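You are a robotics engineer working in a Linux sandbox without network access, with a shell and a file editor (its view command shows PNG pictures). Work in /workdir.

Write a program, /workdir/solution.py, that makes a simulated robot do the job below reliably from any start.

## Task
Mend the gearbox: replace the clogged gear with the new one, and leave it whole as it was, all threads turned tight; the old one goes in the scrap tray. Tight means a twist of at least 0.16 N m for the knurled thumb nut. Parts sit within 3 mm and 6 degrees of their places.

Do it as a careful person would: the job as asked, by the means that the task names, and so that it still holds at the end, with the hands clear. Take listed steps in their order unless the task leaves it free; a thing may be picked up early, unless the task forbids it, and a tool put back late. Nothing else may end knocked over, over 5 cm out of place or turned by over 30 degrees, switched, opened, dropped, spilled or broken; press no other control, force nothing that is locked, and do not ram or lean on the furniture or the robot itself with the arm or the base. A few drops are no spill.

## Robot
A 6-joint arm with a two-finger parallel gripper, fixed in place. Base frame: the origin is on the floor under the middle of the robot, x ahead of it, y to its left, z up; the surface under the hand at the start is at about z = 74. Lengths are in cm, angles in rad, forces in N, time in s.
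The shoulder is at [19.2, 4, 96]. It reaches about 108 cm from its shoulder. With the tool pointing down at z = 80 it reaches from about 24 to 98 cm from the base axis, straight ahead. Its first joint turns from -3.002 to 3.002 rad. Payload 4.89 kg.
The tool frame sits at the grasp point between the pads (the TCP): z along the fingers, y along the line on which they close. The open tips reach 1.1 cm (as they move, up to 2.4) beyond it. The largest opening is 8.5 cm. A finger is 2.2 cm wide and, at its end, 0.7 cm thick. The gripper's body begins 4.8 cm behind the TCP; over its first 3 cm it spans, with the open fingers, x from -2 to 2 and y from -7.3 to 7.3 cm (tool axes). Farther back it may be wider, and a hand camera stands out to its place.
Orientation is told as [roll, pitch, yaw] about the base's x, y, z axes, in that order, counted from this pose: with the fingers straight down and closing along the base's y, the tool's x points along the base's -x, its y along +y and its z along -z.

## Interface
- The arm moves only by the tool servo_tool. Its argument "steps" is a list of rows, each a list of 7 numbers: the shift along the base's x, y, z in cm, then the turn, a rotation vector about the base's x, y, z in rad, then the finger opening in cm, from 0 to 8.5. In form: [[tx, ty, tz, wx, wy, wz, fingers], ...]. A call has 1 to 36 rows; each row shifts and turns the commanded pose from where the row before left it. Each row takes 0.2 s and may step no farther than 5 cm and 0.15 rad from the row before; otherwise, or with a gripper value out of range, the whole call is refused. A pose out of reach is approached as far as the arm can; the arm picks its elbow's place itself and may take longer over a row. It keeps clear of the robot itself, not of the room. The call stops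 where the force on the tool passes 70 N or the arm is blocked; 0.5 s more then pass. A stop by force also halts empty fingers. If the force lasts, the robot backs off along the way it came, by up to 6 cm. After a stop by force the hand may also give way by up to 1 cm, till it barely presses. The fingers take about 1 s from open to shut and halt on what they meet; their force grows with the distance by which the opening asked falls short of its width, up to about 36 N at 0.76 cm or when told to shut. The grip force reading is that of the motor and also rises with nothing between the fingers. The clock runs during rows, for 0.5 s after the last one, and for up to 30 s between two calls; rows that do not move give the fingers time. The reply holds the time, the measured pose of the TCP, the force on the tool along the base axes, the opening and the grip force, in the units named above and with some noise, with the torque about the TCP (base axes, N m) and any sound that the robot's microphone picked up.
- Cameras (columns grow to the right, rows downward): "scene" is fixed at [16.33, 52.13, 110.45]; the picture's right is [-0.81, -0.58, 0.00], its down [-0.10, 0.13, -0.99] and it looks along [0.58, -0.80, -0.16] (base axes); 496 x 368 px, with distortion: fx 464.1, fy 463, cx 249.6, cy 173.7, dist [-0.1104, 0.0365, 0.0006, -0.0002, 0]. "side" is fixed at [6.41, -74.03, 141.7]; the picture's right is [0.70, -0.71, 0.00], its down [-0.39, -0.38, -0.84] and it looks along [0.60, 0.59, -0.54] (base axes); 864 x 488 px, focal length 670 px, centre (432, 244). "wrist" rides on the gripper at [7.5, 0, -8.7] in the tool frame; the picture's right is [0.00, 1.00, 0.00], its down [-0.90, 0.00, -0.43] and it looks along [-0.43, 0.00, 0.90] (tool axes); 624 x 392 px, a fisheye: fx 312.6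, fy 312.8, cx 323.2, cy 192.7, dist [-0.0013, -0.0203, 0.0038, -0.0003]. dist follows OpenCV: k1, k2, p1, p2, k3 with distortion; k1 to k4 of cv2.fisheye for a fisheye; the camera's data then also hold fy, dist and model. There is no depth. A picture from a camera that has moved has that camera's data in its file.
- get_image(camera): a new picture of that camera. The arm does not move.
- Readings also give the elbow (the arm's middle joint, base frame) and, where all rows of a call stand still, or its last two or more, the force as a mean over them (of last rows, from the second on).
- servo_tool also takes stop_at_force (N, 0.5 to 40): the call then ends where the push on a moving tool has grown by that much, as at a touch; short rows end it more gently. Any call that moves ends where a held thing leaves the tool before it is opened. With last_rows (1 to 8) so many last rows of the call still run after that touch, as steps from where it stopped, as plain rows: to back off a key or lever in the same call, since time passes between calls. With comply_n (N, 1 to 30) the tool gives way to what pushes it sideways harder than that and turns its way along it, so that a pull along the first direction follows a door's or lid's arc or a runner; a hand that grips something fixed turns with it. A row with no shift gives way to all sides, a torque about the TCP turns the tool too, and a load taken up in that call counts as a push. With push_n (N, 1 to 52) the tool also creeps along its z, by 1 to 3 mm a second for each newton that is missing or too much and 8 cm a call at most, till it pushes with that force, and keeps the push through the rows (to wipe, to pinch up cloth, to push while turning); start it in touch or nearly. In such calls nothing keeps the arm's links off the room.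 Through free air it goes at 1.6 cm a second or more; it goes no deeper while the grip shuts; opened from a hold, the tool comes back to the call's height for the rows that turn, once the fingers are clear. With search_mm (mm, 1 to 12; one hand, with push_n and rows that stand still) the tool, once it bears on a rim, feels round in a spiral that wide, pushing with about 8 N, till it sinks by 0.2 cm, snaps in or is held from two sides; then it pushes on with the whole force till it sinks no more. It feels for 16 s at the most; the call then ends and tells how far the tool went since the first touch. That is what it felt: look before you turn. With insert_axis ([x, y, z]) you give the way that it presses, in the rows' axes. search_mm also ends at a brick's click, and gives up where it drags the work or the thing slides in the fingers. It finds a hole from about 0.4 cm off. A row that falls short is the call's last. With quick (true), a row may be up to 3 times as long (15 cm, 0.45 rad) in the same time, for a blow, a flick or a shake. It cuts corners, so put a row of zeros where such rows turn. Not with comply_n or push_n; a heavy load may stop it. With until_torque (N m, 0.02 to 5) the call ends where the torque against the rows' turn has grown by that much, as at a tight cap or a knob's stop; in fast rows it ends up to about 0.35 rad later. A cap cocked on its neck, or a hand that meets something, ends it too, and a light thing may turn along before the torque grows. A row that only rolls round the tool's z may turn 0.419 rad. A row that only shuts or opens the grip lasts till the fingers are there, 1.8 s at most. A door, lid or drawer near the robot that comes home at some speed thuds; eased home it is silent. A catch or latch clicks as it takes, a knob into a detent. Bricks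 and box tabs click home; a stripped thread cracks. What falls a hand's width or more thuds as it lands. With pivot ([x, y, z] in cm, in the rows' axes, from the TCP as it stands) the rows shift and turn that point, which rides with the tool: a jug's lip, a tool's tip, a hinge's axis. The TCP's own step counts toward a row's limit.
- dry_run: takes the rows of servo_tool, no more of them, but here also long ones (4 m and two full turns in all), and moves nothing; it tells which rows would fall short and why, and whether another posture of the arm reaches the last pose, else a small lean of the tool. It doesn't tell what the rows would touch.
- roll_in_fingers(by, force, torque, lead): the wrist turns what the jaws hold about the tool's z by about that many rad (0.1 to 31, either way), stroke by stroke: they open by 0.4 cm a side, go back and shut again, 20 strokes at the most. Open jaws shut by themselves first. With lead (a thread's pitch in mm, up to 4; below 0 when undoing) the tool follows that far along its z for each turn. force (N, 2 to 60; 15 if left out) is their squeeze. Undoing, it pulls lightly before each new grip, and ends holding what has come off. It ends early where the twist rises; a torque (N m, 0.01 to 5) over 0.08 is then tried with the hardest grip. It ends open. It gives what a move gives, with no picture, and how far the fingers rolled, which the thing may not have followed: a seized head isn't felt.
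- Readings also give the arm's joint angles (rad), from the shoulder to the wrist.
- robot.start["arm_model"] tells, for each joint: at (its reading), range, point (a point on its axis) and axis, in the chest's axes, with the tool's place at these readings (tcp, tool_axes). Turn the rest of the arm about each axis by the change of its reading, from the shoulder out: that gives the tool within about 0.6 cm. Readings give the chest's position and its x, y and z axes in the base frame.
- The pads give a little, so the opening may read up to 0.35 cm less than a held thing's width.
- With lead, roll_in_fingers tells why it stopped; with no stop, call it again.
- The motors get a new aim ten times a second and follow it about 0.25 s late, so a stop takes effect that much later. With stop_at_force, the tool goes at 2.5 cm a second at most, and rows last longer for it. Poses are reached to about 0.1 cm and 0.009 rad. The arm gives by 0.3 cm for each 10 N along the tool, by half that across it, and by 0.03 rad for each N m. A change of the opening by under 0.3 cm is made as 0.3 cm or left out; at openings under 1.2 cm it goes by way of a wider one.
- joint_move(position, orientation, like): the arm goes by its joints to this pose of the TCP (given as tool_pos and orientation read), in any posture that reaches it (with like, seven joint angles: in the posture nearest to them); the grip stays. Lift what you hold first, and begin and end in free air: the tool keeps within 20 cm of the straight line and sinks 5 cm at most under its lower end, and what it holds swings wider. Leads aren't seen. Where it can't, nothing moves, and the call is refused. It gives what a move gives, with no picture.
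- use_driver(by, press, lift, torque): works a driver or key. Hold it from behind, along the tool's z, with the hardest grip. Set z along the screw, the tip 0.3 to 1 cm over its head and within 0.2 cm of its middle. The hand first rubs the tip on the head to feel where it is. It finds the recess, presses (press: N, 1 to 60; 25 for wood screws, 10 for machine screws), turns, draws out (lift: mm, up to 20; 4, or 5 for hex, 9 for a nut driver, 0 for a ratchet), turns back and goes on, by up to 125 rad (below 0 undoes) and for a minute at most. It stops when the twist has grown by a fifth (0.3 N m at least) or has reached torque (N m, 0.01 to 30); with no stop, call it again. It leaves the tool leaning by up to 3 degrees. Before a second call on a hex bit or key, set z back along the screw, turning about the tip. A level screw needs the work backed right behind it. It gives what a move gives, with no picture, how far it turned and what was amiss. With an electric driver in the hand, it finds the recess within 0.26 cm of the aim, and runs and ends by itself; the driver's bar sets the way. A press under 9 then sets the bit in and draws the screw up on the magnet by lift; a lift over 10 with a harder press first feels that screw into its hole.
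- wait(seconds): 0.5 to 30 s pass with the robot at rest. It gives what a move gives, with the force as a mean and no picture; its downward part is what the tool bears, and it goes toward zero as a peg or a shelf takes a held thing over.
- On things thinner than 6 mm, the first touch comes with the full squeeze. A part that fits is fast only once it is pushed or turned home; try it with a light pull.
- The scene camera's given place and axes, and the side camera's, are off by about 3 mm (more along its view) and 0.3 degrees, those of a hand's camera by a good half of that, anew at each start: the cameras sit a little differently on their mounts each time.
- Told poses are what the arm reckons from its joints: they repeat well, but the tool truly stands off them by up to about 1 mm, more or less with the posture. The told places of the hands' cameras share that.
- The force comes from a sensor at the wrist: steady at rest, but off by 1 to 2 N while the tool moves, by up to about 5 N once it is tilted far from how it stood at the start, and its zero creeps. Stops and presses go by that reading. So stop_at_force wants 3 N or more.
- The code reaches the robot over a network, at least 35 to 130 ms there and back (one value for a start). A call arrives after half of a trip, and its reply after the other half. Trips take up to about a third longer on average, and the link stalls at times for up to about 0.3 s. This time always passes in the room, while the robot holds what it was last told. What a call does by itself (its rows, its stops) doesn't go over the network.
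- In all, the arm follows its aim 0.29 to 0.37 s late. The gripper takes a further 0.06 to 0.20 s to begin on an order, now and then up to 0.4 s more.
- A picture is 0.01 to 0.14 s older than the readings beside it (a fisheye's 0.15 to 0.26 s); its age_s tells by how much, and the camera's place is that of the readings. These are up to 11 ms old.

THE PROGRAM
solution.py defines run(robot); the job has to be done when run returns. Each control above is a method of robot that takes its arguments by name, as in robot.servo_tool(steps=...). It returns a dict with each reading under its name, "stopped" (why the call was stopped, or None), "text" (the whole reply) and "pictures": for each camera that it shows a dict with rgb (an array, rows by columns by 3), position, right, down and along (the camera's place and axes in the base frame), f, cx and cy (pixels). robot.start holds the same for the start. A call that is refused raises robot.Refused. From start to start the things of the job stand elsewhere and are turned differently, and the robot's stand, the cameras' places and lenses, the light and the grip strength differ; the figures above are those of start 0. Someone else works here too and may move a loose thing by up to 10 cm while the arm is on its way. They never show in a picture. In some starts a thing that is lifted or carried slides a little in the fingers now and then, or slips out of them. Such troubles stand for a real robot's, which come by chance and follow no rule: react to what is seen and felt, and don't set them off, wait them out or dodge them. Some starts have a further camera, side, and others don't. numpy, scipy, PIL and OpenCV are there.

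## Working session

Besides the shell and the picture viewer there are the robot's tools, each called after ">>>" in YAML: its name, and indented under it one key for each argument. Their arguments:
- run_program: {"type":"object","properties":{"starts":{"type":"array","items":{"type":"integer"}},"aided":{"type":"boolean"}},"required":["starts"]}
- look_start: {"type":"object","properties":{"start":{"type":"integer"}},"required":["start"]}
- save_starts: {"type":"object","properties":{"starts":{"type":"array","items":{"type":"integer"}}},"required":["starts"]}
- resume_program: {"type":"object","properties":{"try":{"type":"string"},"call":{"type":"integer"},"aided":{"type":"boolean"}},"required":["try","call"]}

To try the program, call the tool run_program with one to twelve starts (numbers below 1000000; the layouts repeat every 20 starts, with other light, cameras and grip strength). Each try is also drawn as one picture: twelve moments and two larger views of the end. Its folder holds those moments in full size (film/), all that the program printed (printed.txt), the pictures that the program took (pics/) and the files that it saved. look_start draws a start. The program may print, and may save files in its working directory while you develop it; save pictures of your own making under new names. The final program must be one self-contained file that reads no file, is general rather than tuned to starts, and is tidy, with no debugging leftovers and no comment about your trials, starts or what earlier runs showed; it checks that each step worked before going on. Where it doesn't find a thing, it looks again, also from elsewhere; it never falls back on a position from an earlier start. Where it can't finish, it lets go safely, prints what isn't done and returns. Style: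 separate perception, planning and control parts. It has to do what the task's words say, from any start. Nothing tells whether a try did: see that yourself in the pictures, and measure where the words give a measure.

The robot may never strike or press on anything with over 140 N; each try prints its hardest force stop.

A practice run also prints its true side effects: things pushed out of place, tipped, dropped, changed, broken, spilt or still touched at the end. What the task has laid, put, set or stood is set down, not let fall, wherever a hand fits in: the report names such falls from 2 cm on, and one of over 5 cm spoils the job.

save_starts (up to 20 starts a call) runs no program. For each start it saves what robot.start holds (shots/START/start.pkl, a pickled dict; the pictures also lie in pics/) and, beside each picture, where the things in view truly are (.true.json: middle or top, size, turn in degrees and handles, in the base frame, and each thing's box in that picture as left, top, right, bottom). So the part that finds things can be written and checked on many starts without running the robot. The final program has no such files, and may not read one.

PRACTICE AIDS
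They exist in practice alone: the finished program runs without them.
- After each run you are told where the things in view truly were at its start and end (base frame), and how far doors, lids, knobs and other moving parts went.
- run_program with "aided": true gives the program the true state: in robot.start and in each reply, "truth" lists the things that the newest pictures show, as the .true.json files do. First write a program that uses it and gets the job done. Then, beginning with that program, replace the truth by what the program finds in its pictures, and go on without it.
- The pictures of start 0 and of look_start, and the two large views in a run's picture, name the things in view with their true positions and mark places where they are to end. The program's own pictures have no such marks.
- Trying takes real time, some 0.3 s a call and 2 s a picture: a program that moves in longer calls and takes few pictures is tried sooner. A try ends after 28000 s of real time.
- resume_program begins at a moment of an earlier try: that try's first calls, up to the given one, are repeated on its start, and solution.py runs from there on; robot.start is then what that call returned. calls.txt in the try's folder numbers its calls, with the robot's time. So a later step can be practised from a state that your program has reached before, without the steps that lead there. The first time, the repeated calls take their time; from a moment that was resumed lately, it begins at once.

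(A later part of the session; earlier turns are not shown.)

```bash
cd /workdir; ls; cat build.sh; cat shim.py; cat src/a_models.py
```

```text
P.pkl
body.py
build.sh
cam.py
crop1.py
dev.py
ed.py
fitmodel.py
lib.py
mont.py
o1.py
o2.py
o3.py
o4.py
o5.py
o6.py
o7.py
pics
resume.py
runs
shim.py
shots
solution.py
src
start0
t1.py
t2.py
t3.py
t4.py
t5.py
t6.py
t7.py
tab.py
v
#!/bin/sh
cd /workdir; cat src/*.py > solution.py
[ "$1" = final ] || cat shim.py >> solution.py
[ -n "$2" ] && cat $2 >> solution.py
python3 -m pyflakes solution.py 2>/dev/null; python3 -c "import solution" && wc -l solution.py


# ---- dev shim
import pickle, functools, time as _time, traceback
np.set_printoptions(precision=3,suppress=True,linewidth=170)
_J={}
def _d(T): return f'{T[:3,3]} yaw {yaw_of(T):.3f} tilt {tilt_of(T):.3f}'
def _t(): return f"[{_J['job'].arm.reading['time']:.1f}]"
def _truth(name):
    key={'large gear':'reduction','fan bracket':'fan','first thumb nut':'nut','second thumb nut':'nut'}.get(name,name)
    return [(t.get('centre',t.get('top')),t.get('yaw'),t.get('tilt')) for t in _J.get('truth',[]) if key in t['name']]
def _wrap(cls,name,after=None,before=None):
    f=getattr(cls,name)
    @functools.wraps(f)
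    def g(self,*a,**k):
        if before: before(self,*a,**k)
        r=f(self,*a,**k)
        if after: after(self,r,*a,**k)
        return r
    setattr(cls,name,g)
def _state(j):
    s=j.scene
    return dict(time=j.arm.reading['time'],width=j.arm.width,tool=j.arm.pose,aim=j.arm.aim,opening=j.arm.opening,held_width=j.arm.held_width,mount=j.lookout.mount.error.copy(),frame=s.frame,level=s.level,truth=_J.get('truth',[]),
        held=s.held and s.held.name,grasp=s.grasp and tuple(s.grasp),bare=np.packbits(s.map.bare),ever=np.packbits(s.map.ever_bare),parts={q.name:{k:v for k,v in vars(q).items() if k not in('kind','name','seat')} for q in s.parts},
        step=j.steps[0][0] if j.steps else 'end',left=len(j.steps),caller=[f.name for f in traceback.extract_stack()[-7:-2]])
def _restore(j,st):
    s=j.scene; j.arm.aim,j.arm.opening,j.arm.held_width=st['aim'],st['opening'],st['held_width']; j.lookout.mount.error=st['mount']; s.frame,s.level=st['frame'],st['level']
    s.map.bare=np.unpackbits(st['bare'])[:s.map.bare.size].reshape(s.map.bare.shape).astype(bool)
    s.map.ever_bare=np.unpackbits(st['ever'])[:s.map.bare.size].reshape(s.map.bare.shape).astype(bool); s.map.skyline=s.map.bound_heights()
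    for q in s.parts:
        vars(q).update(st['parts'][q.name])
        if q.name==st['held']: s.held=q
    s.grasp=st['grasp'] and Grasp(*st['grasp']); del j.steps[:len(j.steps)-st['left']]
def _picture(self):
    r=self.robot.get_image(camera='wrist'); _J['truth']=r.get('truth',[]); p=r['pictures']['wrist']; _J['n']=_J.get('n',0)+1
    st=_state(_J['job']); st['time']=r.get('time',st['time'])
    pickle.dump((p,st),open(f"p{_J['n']:03d}.pkl",'wb')); return p
Arm.picture=_picture
def _init(s,r,*a):
    _J.update(job=s)
    if 'RESUME' in globals(): _restore(s,RESUME)
    def logged(title,f):
        def g(part):
            _J['s']=_J.get('s',0)+1; pickle.dump((None,_state(s)),open(f"s{_J['s']:02d}.pkl",'wb')); print(_t(),f"== s{_J['s']:02d}",title); return f(part)
        return g
    s.steps=[(t,logged(t,f),p) for t,f,p in s.steps][:globals().get('MAX_STEPS',99)]
_wrap(Job,'__init__',after=_init)
_wrap(Lookout,'measure_gearbox',after=lambda s,r,b:print(_t(),'gearbox',r,_d(s.scene.frame) if r else '',s.mount.error))
_wrap(Lookout,'adopt_level',after=lambda s,r,l:print(_t(),'felt',round(l,3),_d(s.scene.frame),s.mount.error))
_sg=sighting
def sighting(views,body,others,**k):
    r=_sg(views,body,others,**k); c=traceback.extract_stack()[-2].name
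    if c in('confirm','in_fingers'): print(f"   p{_J['n']} {c}: d {middle_of(Body(body.shape,r.pose))-middle_of(body)} w {turn_between(body.pose,r.pose)} e {r.edges:.2f} c {r.colour:.2f}")
    return r
_sa=seen_anyhow
def seen_anyhow(views,kind,level,others,point):
    t=_time.time(); r=_sa(views,kind,level,others,point)
    print(f"   p{_J['n']} anyhow {len(views)} views at {point}:",r and f'{middle_of(Body(kind.shape,r.pose))} yaw {yaw_of(r.pose):.2f} tilt {tilt_of(r.pose):.2f} e {r.edges:.2f} c {r.colour:.2f}',f'cpu {_time.time()-t:.0f}'); return r
_wrap(Lookout,'leads',after=lambda s,r,v,p,*a:traceback.extract_stack()[-3].name=='locate' and print(f"   p{_J['n']} leads {p.name}:",np.round(r,1).tolist(),_truth(p.name)))
_wrap(Job,'take_by_plan',after=lambda s,r,p,*a:print(_t(),'  free grasp',p.name,'w',s.scene.grasp.width,'lean',round(HALF-tilt_of(s.scene.grasp.tool),2),'heading',round(heading_of(s.scene.grasp.tool),2),'-> tilt',round(tilt_of(r),2),'lean',round(HALF-tilt_of(r@inverse(s.scene.grasp.grip)),2)))
_wrap(Lookout,'on_seat',after=lambda s,r,v,p,*a:print(f"   p{_J['n']} on_seat {p.name}: d {(r.pose-s.scene.seat_of(p))[:3,3]} w {turn_between(s.scene.seat_of(p),r.pose)} e {r.edges:.2f} c {r.colour:.2f}",_truth(p.name)))
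_wrap(Lookout,'spot',after=lambda s,r,v,p,*a:print(f"   p{_J['n']} spot {p.name}:",r and f'{_d(r.pose)} e {r.edges:.2f} c {r.colour:.2f}'))
_wrap(Lookout,'locate',after=lambda s,r,p,*a:print(_t(),'located',p.name,middle_of(p.at(p.pose)),f'yaw {yaw_of(p.pose):.3f} tilt {tilt_of(p.pose):.2f}',_truth(p.name)))
_wrap(Lookout,'in_fingers',after=lambda s,r:print('   in hand, expected',middle_of(s.scene.held.at(s.arm.pose@s.scene.grasp.grip)),_truth(s.scene.held.name)))
_wrap(Arm,'grip',after=lambda s,r,w:traceback.extract_stack()[-3].name!='regrip' and print(_t(),'grip',s.width,s.reading['gripper_force'],'miss',(s.pose-s.aim)[:3,3]))
_wrap(Arm,'feel',after=lambda s,r,h,f,**k:r and print(_t(),f'  touch({f}) at',s.reading['tool_pos'],'left',round(s.height-h,2),s.reading['contact_force']))
_wrap(Arm,'spin',after=lambda s,r,a,*x,**k:(r or abs(a+.15)<1e-9) and print(' tw',s.twist,'stop' if r else '',end=''))
_wrap(Job,'follows_pull',after=lambda s,r:(r or traceback.extract_stack()[-3].name!='unscrew') and print(_t(),'  pull',r,s.arm.height,s.arm.reading['contact_force']))
_wrap(Job,'note_drop',before=lambda s:print(_t(),'DROP',s.scene.held.name,'at',s.arm.reading['tool_pos'],s.arm.reading['stopped'],s.arm.reading['text'][-120:].replace('\n',' ')))
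"""Mends the extruder gearbox: strips it, swaps the clogged gear and builds it up again.

Lengths are in cm, angles in rad, forces in N. A pose is a 4 x 4 matrix in the base frame.
"""
from collections import namedtuple
from functools import cached_property, lru_cache
from itertools import product

import cv2
import numpy as np
from scipy import ndimage
from scipy.spatial import ConvexHull
from scipy.spatial.transform import Rotation


# ======================================================================================
# Geometry and the shapes of the things
# ======================================================================================

def pose_of(position=(0, 0, 0), turn=(0, 0, 0)):
    """The pose with this position and this rotation vector."""
    pose = np.eye(4)
    pose[:3, :3] = Rotation.from_rotvec(np.array(turn, float)).as_matrix()
    pose[:3, 3] = position
    return pose


def level_pose(x, y, z, yaw=0.0):
    return pose_of((x, y, z), (0, 0, yaw))


def shifted(pose, shift):
    return pose_of(shift) @ pose


def raised(pose, height):
    return shifted(pose, (0, 0, height))


def turned(pose, turn, pivot=None):
    """The pose turned by a rotation vector about a pivot, or else about its own origin."""
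    pivot = pose[:3, 3] if pivot is None else pivot
    return pose_of(pivot, turn) @ shifted(pose, -pivot)


def inverse(pose):
    return np.linalg.inv(pose)


def transform(pose, points):
    return np.asarray(points, float) @ pose[:3, :3].T + pose[:3, 3]


def turn_between(start, end):
    return Rotation.from_matrix(end[:3, :3] @ start[:3, :3].T).as_rotvec()


def yaw_of(pose):
    return np.arctan2(pose[1, 0], pose[0, 0])


def tilt_of(pose):
    return np.arccos(np.clip(pose[2, 2], -1, 1))


def wrap(angle, period=2 * np.pi):
    return (angle + period / 2) % period - period / 2


def length(vector):
    return float(np.linalg.norm(vector))


def unit(vector):
    return np.asarray(vector) / length(vector)


UP = np.array([0.0, 0.0, 1.0])
FINGERS_DOWN = pose_of(turn=(0, np.pi, 0))
QUARTER, HALF = np.pi / 2, np.pi
NOMINAL_TABLE, OPEN = 74.0, 8.5
SLACK = 1.1  # by how much the fingers stand wider than a part on their way to it
TRAVEL_HEIGHT = 17.5  # of the TCP over the table: whatever the hand carries clears the gearbox

TABLE, HAND, BORE, GREEN, ORANGE, BLACK, BRASS, RED, CLOGGED, WHITE, SILVER, STEEL = range(12)
END_FACE = 100  # added to the paint where the flat end of a cylinder is lit unlike its side

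Solid = namedtuple("Solid", "round x y half_x half_y bottom top paint sharp")


def box(x, y, half_x, half_y, bottom, top, paint, sharp=True):
    return Solid(False, x, y, half_x, half_y, bottom, top, paint, sharp)


def cylinder(x, y, radius, bottom, top, paint, sharp=True):
    return Solid(True, x, y, radius, radius, bottom, top, paint, sharp)


def circle_points(x, y, z, radius, spacing):
    angle = np.linspace(0, 2 * np.pi, max(20, int(2 * np.pi * radius / spacing)), endpoint=False)
    cos, sin, zero = np.cos(angle), np.sin(angle), np.zeros_like(angle)
    return np.c_[x + radius * cos, y + radius * sin, z + zero, -sin, cos, zero]


def line_points(start, end, spacing):
    start, span = np.array(start, float), np.subtract(end, start)
    count = max(1, int(length(span) / spacing))
    share = (np.arange(count)[:, None] + 1) / (count + 1)
    return np.c_[start + share * span, np.tile(span / length(span), (count, 1))]


def circle_crossing(origin, rays, x, y, radius):
    """Where each ray enters and leaves each endless upright cylinder."""
    dx, dy = origin[0] - x, origin[1] - y
    square = rays[:, :1] ** 2 + rays[:, 1:2] ** 2
    middle = -(rays[:, :1] * dx + rays[:, 1:2] * dy) / square
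    gap = middle ** 2 - (dx ** 2 + dy ** 2 - radius ** 2) / square
    half = np.where(gap > 0, np.sqrt(np.abs(gap)), -1e6)
    return middle - half, middle + half


class Shape:
    """A union of boxes and upright cylinders, with upright bores (x, y, radius) through it."""

    EDGE_SPACING = 0.16

    def __init__(self, solids, bores=()):
        self.solids, self.bores = solids, np.array(bores, float).reshape(-1, 3)
        self.low = np.array([(s.x - s.half_x, s.y - s.half_y, s.bottom) for s in solids])
        self.high = np.array([(s.x + s.half_x, s.y + s.half_y, s.top) for s in solids])
        self.round = np.array([s.round for s in solids])
        self.paints = np.array([s.paint for s in solids])
        self.centre = (self.low.min(0) + self.high.max(0)) / 2
        self.size = self.high.max(0) - self.low.min(0)
        self.faceted = self.round & np.isin(self.paints, (BRASS, WHITE, SILVER))

    def distances(self, points):
        """The signed distance of each point from each solid."""
        offset = np.abs(points[:, None] - (self.low + self.high) / 2)
        half = (self.high - self.low) / 2
        beyond = offset - half
        radial = np.hypot(offset[..., 0], offset[..., 1]) - half[:, 0]
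        beyond[:, self.round, :2] = np.stack([radial, np.full_like(radial, -1e3)], -1)[:, self.round]
        return np.linalg.norm(np.maximum(beyond, 0), axis=2) + np.minimum(beyond.max(2), 0)

    def edges_of(self, s):
        """Points and tangents along the edges of one solid."""
        step = self.EDGE_SPACING
        if s.round:
            return np.vstack([circle_points(s.x, s.y, z, s.half_x, step) for z in (s.bottom, s.top)])
        corners = [(s.x + i * s.half_x, s.y + j * s.half_y)
                   for i, j in ((-1, -1), (1, -1), (1, 1), (-1, 1))]
        lines = [(*corner, z, 0, 0, 1) for corner in corners for z in (s.bottom, s.top)]
        for first, second in zip(corners, corners[1:] + corners[:1]):
            lines += [line_points((*first, z), (*second, z), step) for z in (s.bottom, s.top)]
            lines.append(line_points((*first, s.bottom), (*first, s.top), step))
        return np.vstack(lines)

    def exposed(self, edges, index):
        """Those edge points of a solid that no other solid covers."""
        others = np.delete(self.distances(edges[:, :3]), index, axis=1)
        return edges[(others > -0.01).all(1)]

    @cached_property
    def skeleton(self):
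        """Points along the edges of all solids."""
        return np.vstack([self.edges_of(s) for s in self.solids])[:, :3]

    @cached_property
    def hull(self):
        """The outermost points, which are enough to tell how low the shape reaches in any pose."""
        return self.skeleton[ConvexHull(self.skeleton).vertices]

    @cached_property
    def edges(self):
        """Points and tangents along all sharp edges."""
        found = [self.exposed(self.edges_of(s), i) for i, s in enumerate(self.solids) if s.sharp]
        for x, y, radius in self.bores:
            pierced = [s for s in self.solids if abs(x - s.x) < s.half_x and abs(y - s.y) < s.half_y]
            for z in (min(s.bottom for s in pierced), max(s.top for s in pierced)):
                found.append(circle_points(x, y, z, radius, self.EDGE_SPACING / 3))
        return np.vstack(found)

    def outlines(self, eye):
        """The sharp edges together with the flanks of the cylinders as seen from the eye."""
        found = [self.edges]
        for s in self.solids:
            distance = np.hypot(eye[0] - s.x, eye[1] - s.y)
            if s.round and s.sharp and distance > 1.2 * s.half_x:
                for side in (-1, 1):
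                    angle = np.arctan2(eye[1] - s.y, eye[0] - s.x) + side * np.arccos(s.half_x / distance)
                    foot = (s.x + s.half_x * np.cos(angle), s.y + s.half_x * np.sin(angle))
                    found.append(line_points((*foot, s.bottom), (*foot, s.top), self.EDGE_SPACING))
        return np.vstack(found)

    def cast(self, origin, rays):
        """The depth and the paint that each ray meets first; the depth is infinite at a miss."""
        rays = np.where(np.abs(rays) < 1e-9, 1e-9, rays)
        first, second = (self.low - origin) / rays[:, None], (self.high - origin) / rays[:, None]
        near, far = np.minimum(first, second), np.maximum(first, second)
        if self.round.any():
            middle = (self.low + self.high)[self.round] / 2
            radius = (self.high - self.low)[self.round, 0] / 2
            near[:, self.round, 0], far[:, self.round, 0] = circle_crossing(
                origin, rays, middle[:, 0], middle[:, 1], radius)
        paint = self.paints + END_FACE * (self.faceted & (near.argmax(2) == 2))
        near, far = near.max(2), far.min(2)
        for bore in self.bores:
            enter, leave = circle_crossing(origin, rays, *bore)
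            inside = (near > enter) & (near < leave)
            near = np.where(inside, leave, near)
            paint = np.where(inside & (paint != BLACK), BORE, paint)
        depth = np.where((near < far) & (near > 0), near, np.inf)
        nearest = np.arange(len(rays)), depth.argmin(1)
        return depth[nearest], paint[nearest]


Body = namedtuple("Body", "shape pose")


def joined(bodies):
    """One shape from bodies that are only shifted against each other; bores are left out."""
    solids = []
    for shape, pose in bodies:
        x, y, z = pose[:3, 3]
        solids += [s._replace(x=s.x + x, y=s.y + y, bottom=s.bottom + z, top=s.top + z)
                   for s in shape.solids]
    return Shape(solids)


def middle_of(body):
    return transform(body.pose, body.shape.centre)


def bottom_of(body):
    return transform(body.pose, body.shape.hull)[:, 2].min()


def resting(body, spot):
    """The body's pose, shifted so that its middle is over the spot and it rests on that level."""
    middle = middle_of(body)
    return shifted(body.pose, (spot[0] - middle[0], spot[1] - middle[1], spot[2] - bottom_of(body)))


# Heights on the gearbox count from the table; x runs through both studs, y towards the pinion.
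STUDS = (-4.2, 4.2)
PLATE_TOP, PINION_TOP, SHAFT_TOP, STUD_TOP, GEARBOX_TOP = 5.8, 8.3, 9.2, 10.85, 12.5

FRAME = Shape(
    [box(0, 1.0, 6.12, 5.93, 0, 1.05, STEEL),
     box(0, 1.05, 4.2, 3.6, 1.05, 5.05, STEEL, sharp=False),
     box(0, 1.1, 5.32, 4.42, 5.05, PLATE_TOP, GREEN),
     cylinder(0, 3.15, 0.9, 7.2, PINION_TOP, BRASS, sharp=False),
     cylinder(0, 3.15, 0.25, PLATE_TOP, 7.2, STEEL, sharp=False),
     cylinder(0, 0, 0.25, PLATE_TOP, SHAFT_TOP, STEEL, sharp=False)]
    + [cylinder(x, 0, 0.245, PLATE_TOP, 10.65, STEEL) for x in STUDS])

NEW_GEAR = Shape([cylinder(0, 0, 0.885, 0, 1.4, BRASS)], [(0, 0, 0.27)])

OLD_GEAR = Shape([cylinder(0, 0, 0.885, 0, 1.4, CLOGGED)], [(0, 0, 0.27)])

GUIDE = Shape(
    [box(x, 0, 1.745, 1.38, 0, 1.73, ORANGE) for x in (-2.915, 2.915)]
    + [cylinder(x, 0, 0.785, 0, 1.73, ORANGE) for x in STUDS]
    + [cylinder(0, 0, 1.39, 1.47, 1.73, ORANGE), box(0, -1.71, 1.14, 1.16, 1.47, 1.73, ORANGE),
       box(-4.95, -0.95, 0.3, 0.2, 0.5, 0.9, WHITE, sharp=False)],
    [(x, 0, 0.29) for x in STUDS] + [(0, 0, 0.33)])

WHEEL = Shape(
    [cylinder(0, 0, 2.5, 0, 0.6, WHITE, sharp=False), cylinder(0, 0, 0.9, 0.6, 1.75, WHITE)],
    [(0, 0, 0.275)])

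COVER = Shape(
    [box(0, 0, 3.57, 2.67, 1.86, 2.12, GREEN), box(0, 0, 1.2, 2.7, 1.2, 2.1, GREEN, sharp=False)]
    + [box(x, 0, 0.46, 1.36, 0, 2.12, GREEN) for x in STUDS]
    + [cylinder(x, 0, 0.785, 0, 2.12, GREEN) for x in STUDS],
    [(x, 0, 0.29) for x in STUDS])

FAN = Shape(
    [box(0, 0, 1.99, 1.99, 0.25, 1.35, BLACK), box(0, 0, 3.7, 1.09, 0, 0.25, BLACK)]
    + [cylinder(x, 0, 1.09, 0, 0.25, BLACK) for x in STUDS],
    [(x, 0, 0.27) for x in STUDS])

NUT = Shape([cylinder(0, 0, 1.18, 1.38, 2.47, SILVER), cylinder(0, 0, 0.6, 0, 1.38, SILVER)],
            [(0, 0, 0.255)])

TRAY_FLOOR = 0.4
TRAY = Shape(
    [box(0, 0, 4.1, 5.1, 0, TRAY_FLOOR, RED)]
    + [box(x, 0, 0.2, 5.1, 0, 3, RED) for x in (-3.9, 3.9)]
    + [box(0, y, 4.1, 0.2, 0, 3, RED) for y in (-4.9, 4.9)]
    + [box(x, 0, 0.3, 5.5, 2.6, 3, RED) for x in (-4.2, 4.2)]
    + [box(0, y, 4.5, 0.3, 2.6, 3, RED) for y in (-5.2, 5.2)]
    + [box(0, y, 4.1, 0.5, 2.2, 2.6, RED, sharp=False) for y in (-5.9, 5.9)])


# How a part is held: the middle between the pads in the part's frame, the width there, and the
# axis of the part along which the fingers close (None for any way across a round part).
Hold = namedtuple("Hold", "point width axis")

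# holds: the first is the usual one, with the TCP `height` over the part's foot. symmetry: how
# often the part repeats in one turn. seat_yaw: the hand's yaw against the gearbox at the seat.
# entry: the top of what the part slides onto. leans: the turns about x in which it can rest.
# landings: the tilts at which it may be let go on its way to standing upright.
Kind = namedtuple("Kind", "shape paint holds height symmetry seat_yaw entry leans landings")

ROUND, TIPPING_FLAT = 64, (0, 0.5, 0.8, 1.05)
NEW_GEAR_KIND = Kind(NEW_GEAR, BRASS, [Hold((0, 0, 0.7), 1.78, None), Hold((0, 0, 0.7), 1.4, 2)],
                     2.65, ROUND, 1.05, SHAFT_TOP, (0, QUARTER), (0, 0.4))
OLD_GEAR_KIND = NEW_GEAR_KIND._replace(shape=OLD_GEAR, paint=CLOGGED)
GUIDE_KIND = Kind(GUIDE, ORANGE, [Hold((x, 0, 0.87), width, axis)
                                  for width, axis in ((2.8, 1), (1.73, 2)) for x in (2.4, -2.4)],
                  3.0, 1, 0, STUD_TOP, (0, HALF, -QUARTER, QUARTER), TIPPING_FLAT)
WHEEL_KIND = Kind(WHEEL, WHITE, [Hold((0, 0, 1.3), 1.8, None), Hold((0, 0, 0.3), 5.05, None)],
                  3.2, 32, 0, SHAFT_TOP, (0, HALF, 2.52), (*TIPPING_FLAT, 1.23))
COVER_KIND = Kind(COVER, GREEN, [Hold((0, 0, 1.65), 5.4, 1)]
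                  + [Hold((x, 0, 1.06), width, axis) for width, axis in ((2.72, 1), (2.12, 2)) for x in STUDS],
                  3.4, 2, 0, STUD_TOP, (0, HALF, QUARTER), TIPPING_FLAT)
FAN_KIND = Kind(FAN, BLACK, [Hold((0, 0, 0.75), 4.0, 1), Hold((0, 0, 0.68), 1.35, 2)]
                + [Hold((x, 0, 0.12), 2.18, 1) for x in (-3.7, 3.7)],
                2.5, 2, 0, STUD_TOP, (0, HALF, QUARTER), TIPPING_FLAT)
NUT_KIND = Kind(NUT, SILVER, [Hold((0, 0, 1.92), 2.35, None), Hold((0, 0, 0.55), 1.2, None),
                              Hold((0, 0, 1.23), 2.47, 2)],
                3.75, ROUND, 0, STUD_TOP, (0, HALF, QUARTER), (0, QUARTER))
TRAY_KIND = Kind(TRAY, RED, [], None, 2, None, None, (0,), ())

# From the bottom up: each part's name, kind and seat on the gearbox.
STACK = [("clogged gear", OLD_GEAR_KIND, (0, 0, PLATE_TOP)),
         ("filament guide", GUIDE_KIND, (0, 0, PLATE_TOP)),
         ("large gear", WHEEL_KIND, (0, 0, 7.55)),
         ("gear cover", COVER_KIND, (0, 0, 7.55)),
         ("fan bracket", FAN_KIND, (0, 0, 9.7)),
         ("first thumb nut", NUT_KIND, (STUDS[1], 0, 10.0)),
         ("second thumb nut", NUT_KIND, (STUDS[0], 0, 10.0))]


def attitudes(leans, symmetry):
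    """Rotations, some 15 degrees apart, that cover the ways in which a thing can rest."""
    found = []
    for lean in leans:
        span = 2 * np.pi / (symmetry if np.isclose(lean % HALF, 0) else 1)
        found += [level_pose(0, 0, 0, yaw) @ pose_of(turn=(lean, 0, 0)) for yaw in np.arange(0, span, 0.262)]
    return found


def any_attitudes(symmetry):
    """Rotations that are spread over all that there are."""
    turns = Rotation.random(max(900 // symmetry, 80), random_state=0).as_rotvec()
    return [pose_of(turn=turn) for turn in turns]


def tip_reach(opening):
    """How far the fingertips reach beyond the TCP at this opening."""
    return float(np.interp(opening, [0, 2.4, 4, 5.5, 7, 8.5], [2.41, 2.39, 2.24, 1.99, 1.6, 1.07]))


@lru_cache(maxsize=None)
def hand_shape(opening):
    """The fingers, their links and the gripper's body in the tool frame."""
    tip, half = tip_reach(opening), opening / 2
    solids = [box(0, 0, 2.2, 7.3, -7.8, -4.6, HAND)]
    for side in (-1, 1):
        inner = min(half, 0.6 * half + 0.8) - 0.1
        solids += [box(0, side * (half + 0.36), 1.16, 0.42, tip - 3.9, tip + 0.05, HAND),
                   box(0, side * (half + 1.1), 1.1, 0.45, tip - 3.9, tip - 0.75, HAND),
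                   box(0, side * (inner + 7.3) / 2, 2.0, (7.3 - inner) / 2, -5, tip - 3.5, HAND)]
    return Shape(solids)


WRIST = Shape([cylinder(0, 0, 4.6, -depth - 3, -depth, HAND) for depth in np.arange(7.8, 30, 3)]
              + [box(7.5, 0, 2.0, 2.4, -12.5, -7.6, HAND), box(-5, 0, 1.2, 2.2, -14, -9, HAND)])
JOINT = Shape([cylinder(0, 0, 6, -6, 6, HAND)])
FIRST_AXIS_X, ARM_OFFSET = 6.0, 13.4  # the arm turns about this axis and works in a plane beside it
WRIST_DEPTH, WRIST_LINK = 24.2, 10.0  # from the TCP to the last joint, and from there to the one before
```

```bash
cd /workdir; cat src/b_view.py
```

```text
# ======================================================================================
# Perception
# ======================================================================================

class Mount:
    """What is learnt about the hand camera: a shift and a turn off its told place, and by how
    many pixels bright areas spread into dark ones."""

    SPREAD = np.array([0.15, 0.15, 0.3, 0.004, 0.004, 0.004, 0.3])

    def __init__(self):
        self.error = np.zeros(7)


class View:
    """One picture of the hand camera, with its geometry and the hand that stands in it."""

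    def __init__(self, picture, mount, hand, carried=()):
        self.mount, self.hand, self.carried = mount, hand, carried
        self.told = np.eye(4)
        self.told[:3] = np.array([picture[k] for k in ("right", "down", "along", "position")]).T
        self.told[:3, :3] = Rotation.from_matrix(self.told[:3, :3]).as_matrix()
        self.rgb = cv2.GaussianBlur(np.asarray(picture["rgb"], np.float32), (0, 0), 0.6)
        self.focal = np.array([picture["f"], picture["fy"]])
        self.middle = np.array([picture["cx"], picture["cy"]]) - 0.5
        self.angles = np.linspace(0, 1.4, 1500)
        lens = np.polyval([*picture["dist"][::-1], 1], self.angles ** 2)
        self.radii = np.maximum.accumulate(self.angles * lens)

    @property
    def pose(self):
        return self.told @ pose_of(self.mount.error[:3], self.mount.error[3:6])

    @property
    def eye(self):
        return self.pose[:3, 3]

    def project(self, points):
        local = transform(inverse(self.pose), points)
        across = np.hypot(local[..., 0], local[..., 1]) + 1e-9
        radius = np.interp(np.arctan2(across, local[..., 2]), self.angles, self.radii, right=1e3)
        return self.middle + self.focal * local[..., :2] * (radius / across)[..., None]

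    def rays(self, pixels):
        flat = (np.asarray(pixels, float) - self.middle) / self.focal
        radius = np.hypot(flat[..., 0], flat[..., 1])[..., None] + 1e-9
        angle = np.interp(radius, self.radii, self.angles)
        return np.concatenate([flat * np.sin(angle) / radius, np.cos(angle)], -1) @ self.pose[:3, :3].T

    def on_level(self, pixels, height):
        """The points at this height that the pixels show."""
        rays = self.rays(pixels)
        return self.eye + rays * ((height - self.eye[2]) / np.minimum(rays[..., 2:], -1e-3))

    def shows(self, pixels, margin=6):
        """Whether the pixels lie well inside the picture and its lens circle."""
        inside = ((pixels >= margin) & (pixels < np.array(self.rgb.shape[1::-1]) - margin)).all(-1)
        return inside & (np.linalg.norm((pixels - self.middle) / self.focal, axis=-1) < 0.96)

    def cast(self, pixels, bodies):
        """The depth, the paint and the index of the body that each pixel should show."""
        rays, eye = self.rays(pixels), self.eye
        depth, paint = np.full(len(rays), np.inf), np.full(len(rays), TABLE)
        owner = np.full(len(rays), -1)
        for index, body in enumerate([*bodies, self.hand, *self.carried]):
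            centre, size = middle_of(body) - eye, length(body.shape.size)
            close = np.flatnonzero(centre @ centre - (rays @ centre) ** 2 < size ** 2 / 4)
            if len(close):
                hit, colour = body.shape.cast(transform(inverse(body.pose), eye),
                                              rays[close] @ body.pose[:3, :3])
                nearer = hit < depth[close]
                close = close[nearer]
                depth[close], paint[close], owner[close] = hit[nearer], colour[nearer], index
        return depth, paint, owner

    def pixels_round(self, points, margin=0, count=600):
        """An even grid of about so many pixels over the box in which the points appear."""
        corners = np.clip(self.project(points), 0, self.rgb.shape[1::-1])
        low, high = corners.min(0) - margin, corners.max(0) + margin
        step = max(1, int(np.sqrt(np.prod(high - low) / count)))
        grid = np.mgrid[int(low[0]):int(high[0]):step, int(low[1]):int(high[1]):step].reshape(2, -1).T
        return grid[self.shows(grid)]

    def explained(self, bodies):
        """The pixels whose colour is accounted for by the hand or a known body at or next to them."""
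        height, width = self.rgb.shape[:2]
        grid = np.moveaxis(np.mgrid[1:height:3, 1:width:3], 0, -1)[..., ::-1]
        shown = self.cast(grid.reshape(-1, 2), bodies)[1].reshape(grid.shape[:2]) % END_FACE
        found = np.zeros((height, width), bool)
        for paint in np.unique(shown[shown != TABLE]):
            region = cv2.dilate((shown == paint).astype(np.uint8), np.ones((3, 3)))
            found |= (cv2.resize(region, (width, height)) > 0) & self.masks.get(paint, True)
        return found

    @cached_property
    def masks(self):
        """For each paint the pixels that could show it, judged against the table's colour."""
        brightness = self.rgb.mean(2)
        table = np.median(self.rgb[brightness > 0.6 * np.percentile(brightness, 90)], axis=0)
        relative = (self.rgb + 4) / (table + 4)
        hue, saturation, value = np.moveaxis(cv2.cvtColor(relative, cv2.COLOR_RGB2HSV), 2, 0)
        hue = wrap(hue, 360)
        warmth = np.log(relative[..., 0] / relative[..., 2])
        bare = (saturation < 0.25) & (warmth < 0.09) & (relative[..., 1] < 1.09 * relative[..., 2])
        strong = (saturation > 0.45) & (value > 0.15)
        grey = ~(bare & (value > 0.4)) & (saturation < 0.4)
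        return {TABLE: bare & (value > 0.4),
                GREEN: (saturation > 0.2) & (value > 0.16) & (hue > 100) & (hue < 175),
                ORANGE: strong & (hue > 12) & (hue < 31),
                BRASS: (saturation > 0.3) & (value > 0.15) & (hue > 26) & (hue < 62),
                RED: strong & (np.abs(hue) < 13),
                CLOGGED: (saturation > 0.3) & (hue > -13) & (hue < 65) & ((hue < 13) | (value < 0.36)),
                BLACK: (value < 0.22) | (grey & (value < 0.65)),
                WHITE: grey & (value > 0.3),
                SILVER: grey}


def sample(image, pixels):
    """The image's values at pixel positions, which have any shape that ends in 2."""
    flat = pixels.reshape(-1, 2).astype(np.float32)
    padded = np.pad(flat, ((0, 1000 - len(flat) % 1000), (0, 0))).reshape(-1, 1000, 2)
    values = cv2.remap(image, padded, None, cv2.INTER_LINEAR, borderMode=cv2.BORDER_REPLICATE)
    return values.reshape(-1, 3)[:len(flat)].reshape(*pixels.shape[:-1], 3)


Contour = namedtuple("Contour", "points pixels normals")


def visible_contour(view, body, others):
    """The points of a body's edges at which two different paints should meet in the view."""
    edges = body.shape.outlines(transform(inverse(body.pose), view.eye))
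    world = transform(body.pose, edges[:, :3])
    pixels = view.project(world)
    along = view.project(world + 0.01 * edges[:, 3:] @ body.pose[:3, :3].T) - pixels
    normals = along[:, ::-1] * (1, -1) / (np.linalg.norm(along, axis=1, keepdims=True) + 1e-12)
    keep = np.flatnonzero(view.shows(pixels))
    probes = pixels[keep] + np.array([0, -0.7, 0.7, -2.5, 2.5])[:, None, None] * normals[keep]
    depth, paint, _ = view.cast(probes.reshape(-1, 2), [body, *others])
    depth, paint = depth.reshape(5, -1), paint.reshape(5, -1)
    unhidden = depth[0] > np.linalg.norm(world[keep] - view.eye, axis=1) - 0.03
    clean = (paint[1] != paint[2]) & (paint[1] == paint[3]) & (paint[2] == paint[4])
    keep = keep[unhidden & clean & (paint != HAND).all(0)]
    return Contour(edges[keep, :3], pixels[keep], normals[keep])


def nearest_edges(view, contour, reach):
    """For each contour point the picture's edge across it: its offset, weight and bright side."""
    steps = np.arange(-reach - 1, reach + 1.01, 0.5)
    line = contour.pixels[:, None] + steps[:, None] * contour.normals[:, None]
    sideways = contour.normals[:, None, ::-1] * (1, -1)
    profile = sum(sample(view.rgb, line + side * sideways) for side in (-1, 0, 1)) / 3
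    change = profile[:, 2:] - profile[:, :-2]
    slope = np.linalg.norm(change, axis=2) / np.sqrt(3)
    before, here, after = slope[:, :-2], slope[:, 1:-1], slope[:, 2:]
    appeal = np.sqrt(here) * ((here >= before) & (here > after)) * np.exp(-(steps[2:-2] / reach) ** 2)
    best = np.arange(len(appeal)), appeal.argmax(1)
    bend = np.minimum(before[best] - 2 * here[best] + after[best], -1e-6)
    offset = steps[2:-2][best[1]] + 0.25 * np.clip((before[best] - after[best]) / bend, -2, 2)
    weight = np.clip((here[best] - 2.5) / 8, 0, 1) * (appeal[best] > 0)
    return offset, weight, np.sign(change[:, 1:-1][best].sum(1))


# How far a thing may be shifted along and turned about x, y and z from where it is expected.
ON_TABLE = (1.0, 1.0, 0.02, 0.002, 0.002, 0.3)
ON_STUDS = (0.05, 0.05, 0.3, 0.01, 0.01, 0.01)
IN_FINGERS = (0.3, 0.03, 0.3, 0.003, 0.05, 0.01)
ANYHOW = (0.5, 0.5, 0.5, 0.15, 0.15, 0.15)


def fit_pose(views, body, others, spread=ON_TABLE, axes=np.eye(3), reaches=(6, 4, 2, 2), learn=False):
    """Lays a body's contour on the edges in the views and returns its pose.

    spread tells how far the body may be shifted along and turned about the axes. With learn,
    the camera's mount is fitted too."""
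    mount, pivot = views[0].mount, middle_of(body)
    prior = np.concatenate([spread, Mount.SPREAD]) if learn else np.array(spread)
    state = np.concatenate([np.zeros(6), mount.error]) if learn else np.zeros(6)

    def apply(values):
        if learn:
            mount.error = values[6:]
        return shifted(turned(body.pose, axes @ values[3:6], pivot), axes @ values[:3])

    def misfit(values):
        pose = apply(values)
        return np.concatenate(
            [((view.project(transform(pose, contour.points)) - contour.pixels) * contour.normals).sum(1)
             - offset - bright * mount.error[6]
             for view, contour, (offset, _, bright) in zip(views, contours, edges)])

    for reach in reaches:
        contours = [visible_contour(view, Body(body.shape, apply(state)), others) for view in views]
        edges = [nearest_edges(view, contour, reach) for view, contour in zip(views, contours)]
        # Neighbouring points share their errors, so a whole view counts as few measurements.
        trust = np.concatenate([weight * 150 / (len(weight) + 30) for _, weight, _ in edges])
        residual = misfit(state)
        slopes = np.array([misfit(state + nudge) - residual for nudge in 1e-4 * np.eye(len(state))]) / 1e-4
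        step = np.zeros(len(state))
        for scale in reach * np.array([1, 0.7, 0.5, 0.35, 0.3, 0.3]):
            weighted = slopes * trust / (1 + ((residual + step @ slopes) / scale) ** 2)
            step = -np.linalg.solve(weighted @ slopes.T + np.diag(prior ** -2.0),
                                    weighted @ residual + state / prior ** 2)
        state = state + step
    return apply(state)


def edge_support(views, body, others):
    """The share of the body's contour that the pictures confirm."""
    offset, weight, _ = np.hstack([nearest_edges(view, visible_contour(view, body, others), 2.5)
                                   for view in views])
    return float(np.sum((np.abs(offset) < 1.3) & (weight > 0.15)) / (len(offset) + 4))


def colour_support(views, body, others):
    """The share of the body's coloured area that has its colour in the pictures."""
    agreeing = []
    for view in views:
        pixels = view.pixels_round(transform(body.pose, body.shape.hull))
        _, paint, owner = view.cast(pixels, [body, *others])
        agreeing += [view.masks[colour][y, x]
                     for (x, y), colour in zip(pixels[owner == 0], paint[owner == 0] % END_FACE)
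                     if colour in view.masks]
    return float(np.sum(agreeing) / (len(agreeing) + 4))


Sighting = namedtuple("Sighting", "pose edges colour")


def sighting(views, body, others, **options):
    """The body's pose as fitted to the views, with the evidence for it."""
    body = Body(body.shape, fit_pose(views, body, others, **options))
    return Sighting(body.pose, edge_support(views, body, others), colour_support(views, body, others))


def convincing(seen):
    return seen is not None and seen.edges > 0.55 and seen.colour > 0.3


def merit(seen):
    return seen.edges + 0.3 * seen.colour


def polished(views, shape, seen, others, spread=ON_TABLE):
    """Fits a sighting anew from a few pixels off to each side for as long as that improves it."""
    step = 6 * length(seen.pose[:3, 3] - views[0].eye) / views[0].focal[0]
    while 0.3 < seen.edges < 0.85:
        rival = max((sighting(views, Body(shape, shifted(seen.pose, (x, y, 0))), others, spread=spread)
                     for x, y in ((step, 0), (-step, 0), (0, step), (0, -step))), key=merit)
        if merit(rival) < merit(seen) + 0.03:
            break
        seen = rival
    return seen


def suspects(view, shape, paint, others, level):
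    """The points at which the view shows an unexplained patch of the paint that suits the shape."""
    mask = view.masks[paint] & ~view.explained(others)
    mask[mask] = view.shows(np.argwhere(mask)[:, ::-1])
    mask = cv2.morphologyEx(mask.astype(np.uint8), cv2.MORPH_OPEN, np.ones((3, 3)))
    size = length(shape.size)
    gap = int(0.25 * size * view.focal[0] / (view.eye[2] - level))
    labels = ndimage.label(ndimage.maximum_filter(mask, gap | 1))[0] * mask
    found = []
    for label, window in enumerate(ndimage.find_objects(labels), 1):
        pixels = np.argwhere(labels[window] == label)[:, ::-1] + (window[1].start, window[0].start)
        extent = length(np.ptp(view.on_level(pixels, level + shape.centre[2]), axis=0))
        if 0.3 * size < extent < 2.2 * size and len(pixels) > 12:
            depth, behind, _ = view.cast(pixels[::3], others)
            heights = view.eye[2] + depth * view.rays(pixels[::3])[:, 2]
            support = np.median(np.where(np.isin(behind, (TABLE, HAND)), level, heights))
            found.append(view.on_level(pixels.mean(0), support + shape.centre[2]))
    return found


class Silhouettes:
    """What the views show of a paint round a point, to be compared with a shape in any pose."""

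    def __init__(self, views, shape, paint, others, point):
        self.shape, self.paint, self.point, self.patches = shape, paint, point, []
        self.radius = 0.62 * length(shape.size)
        corners = point + (self.radius + 1) * np.array(list(product((-1, 1), (-1, 1), (-0.3, 0.3))))
        for view in views:
            pixels = view.pixels_round(corners, count=2500)
            at = pixels[:, 1], pixels[:, 0]
            self.patches.append((view.eye, view.rays(pixels), view.cast(pixels, others)[0],
                                 view.masks[paint][at], view.explained(others)[at]))

    def compare(self, pose):
        """How well the shape's area of the paint matches, and the shift that would centre it."""
        middle, local = transform(pose, self.shape.centre), inverse(pose)
        stiffness = np.diag((0.02, 0.02, 0.02 if len(self.patches) > 1 else 1e3))
        pull, shared, total = np.zeros(3), 0, 1
        for eye, rays, hidden_from, coloured, explained in self.patches:
            distance = length(middle - eye)
            near = distance ** 2 - (rays @ (middle - eye)) ** 2 < self.radius ** 2
            rays = rays[near]
            depth, paint = self.shape.cast(transform(local, eye), rays @ pose[:3, :3])
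            covered = depth < hidden_from[near]
            expected = covered & (paint % END_FACE == self.paint)
            actual = coloured[near] & np.where(covered, paint != BORE, ~explained[near])
            shared, total = shared + np.sum(expected & actual), total + np.sum(expected | actual)
            if expected.any() and actual.any():
                sight = unit(rays[expected].mean(0))
                across = np.eye(3) - np.outer(sight, sight)
                stiffness += across
                pull += distance * across @ rays[actual].mean(0)
        return shared / total, np.linalg.solve(stiffness, pull)

    def centred(self, pose, steps=3):
        """The match of the shape in this attitude, once it is centred, and its pose then."""
        for _ in range(steps):
            pose = shifted(pose, self.compare(pose)[1])
        return self.compare(pose)[0], pose

    def swung(self, match):
        """The best match that small turns lead to from this one."""
        for angle in (0.25, 0.25, 0.12, 0.12, 0.06):
            for turn in angle * np.vstack([np.eye(3), -np.eye(3)]):
                pose = turned(match[1], turn, transform(match[1], self.shape.centre))
                match = max(match, self.centred(pose, 1), key=score_of)
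        return match


def score_of(match):
    return match[0]


def best_of(matches, count):
    return [match for match in sorted(matches, key=score_of)[-count:] if score_of(match) > 0.2]


def seen_on_table(view, shape, paint, attitudes, level, others, point):
    """The best sighting of a shape that rests on the table near the point, or None."""
    outlines = Silhouettes([view], shape, paint, others, point)
    matches = [outlines.centred(resting(Body(shape, attitude), (*point[:2], level))) for attitude in attitudes]
    seen = [sighting([view], Body(shape, pose), others) for _, pose in best_of(matches, 6)]
    seen = [polished([view], shape, candidate, others) for candidate in sorted(seen, key=merit)[-2:]]
    return max(filter(convincing, seen), key=merit, default=None)


def settled(kind, pose, level):
    """The pose in which the part rests on the level, if it is close to this one; or else None."""
    shape, axis = kind.shape, pose[:3, 2]
    if HALF not in kind.leans and axis[2] < -0.5:  # such a part is the same upside down
        return settled(kind, turned(pose, HALF * pose[:3, 0], transform(pose, shape.centre)), level)
    lean = min(np.abs(kind.leans), key=lambda lean: abs(lean - tilt_of(pose)))
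    rest = turned(pose, (lean - tilt_of(pose)) * unit(np.cross(UP, axis) + 1e-9))
    rest = resting(Body(shape, rest), (*transform(pose, shape.centre)[:2], level))
    close = abs(lean - tilt_of(pose)) < 0.25 and abs(bottom_of(Body(shape, pose)) - level) < 0.5
    return rest if close else None


def seen_anyhow(views, kind, level, others, point):
    """The best sighting of a part that lies near the point in any way and on anything, or None."""
    shape, outlines = kind.shape, Silhouettes(views, kind.shape, kind.paint, others, point)

    def worth(seen):
        return seen.edges + outlines.compare(seen.pose)[0]

    def matched(attitude):
        return outlines.centred(shifted(attitude, point - transform(attitude, shape.centre)))

    matches = [matched(attitude) for attitude in attitudes(kind.leans, kind.symmetry)]
    if kind.holds:
        matches += [matched(attitude) for attitude in any_attitudes(kind.symmetry)]
    seen = []
    for quarters in range(3):
        alike = [match for match in matches if round(tilt_of(match[1]) / QUARTER) == quarters]
        seen += [sighting(views, Body(shape, outlines.swung(match)[1]), others, spread=ANYHOW)
                 for match in best_of(alike, 4)]
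    seen = [polished(views, shape, candidate, others, ANYHOW) for candidate in sorted(seen, key=worth)[-3:]]
    rests = [settled(kind, candidate.pose, level) for candidate in seen]
    rests = [sighting(views, Body(shape, pose), others) for pose in rests if pose is not None]
    ranked = [(worth(candidate) + bonus, candidate)
              for group, bonus in ((seen, 0), (rests, 0.1)) for candidate in filter(convincing, group)]
    return max(ranked, key=score_of, default=(0, None))[1]


class TableMap:
    """Where bare table was last seen, and where it was ever seen."""

    CELL, STEEPEST, TALLEST = 0.5, 1.8, 28

    def __init__(self):
        self.cells = np.moveaxis(np.mgrid[10:110:self.CELL, -85:70:self.CELL], 0, -1)
        self.bare = np.zeros(self.cells.shape[:2], bool)
        self.ever_bare = self.bare.copy()
        self.skyline = np.full(self.bare.shape, self.TALLEST)

    def update(self, view, level, bodies):
        points = np.dstack([self.cells, np.full(self.bare.shape, level)])
        pixels = view.project(points)
        seen = view.shows(pixels) & (np.linalg.norm(points - view.eye, axis=2) < 2 * (view.eye[2] - level))
        hidden = np.zeros_like(seen)
        hidden[seen] = np.isfinite(view.cast(pixels[seen], bodies)[0])
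        seen &= ~ndimage.binary_dilation(hidden, iterations=3)
        seen[seen] = sample(view.rgb, pixels[seen])[:, 1] < 250
        columns, rows = np.round(pixels[seen]).astype(int).T
        self.bare[seen] = view.masks[TABLE][rows, columns]
        self.ever_bare |= self.bare
        self.skyline = self.bound_heights()

    def bound_heights(self):
        """How high things may stand: nothing on the open table, and ever more the farther from it."""
        labels, _ = ndimage.label(ndimage.binary_opening(self.ever_bare, np.ones((3, 3))))
        table = labels == np.bincount(labels.ravel(), minlength=2)[1:].argmax() + 1
        holes, _ = ndimage.label(~table)
        table |= (np.bincount(holes.ravel()) * self.CELL ** 2 < 400)[holes]
        return np.minimum(ndimage.distance_transform_edt(~table) * self.CELL * self.STEEPEST, self.TALLEST)

    def room(self):
        """The distance of each cell from the nearest one that isn't known to be bare."""
        specks_removed = ndimage.binary_opening(~self.bare, np.ones((2, 2)))
        return ndimage.distance_transform_edt(np.pad(~specks_removed, 1))[1:-1, 1:-1] * self.CELL

    def under(self, points):
        """The indices of the cells under the points."""
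        index = np.round((np.asarray(points)[..., :2] - self.cells[0, 0]) / self.CELL).astype(int)
        return tuple(np.clip(index, 0, np.array(self.bare.shape) - 1).T)

    def covered_share(self, points):
        """The share of the points that lie over something other than bare table."""
        return 1 - self.bare[self.under(points)].mean()
```

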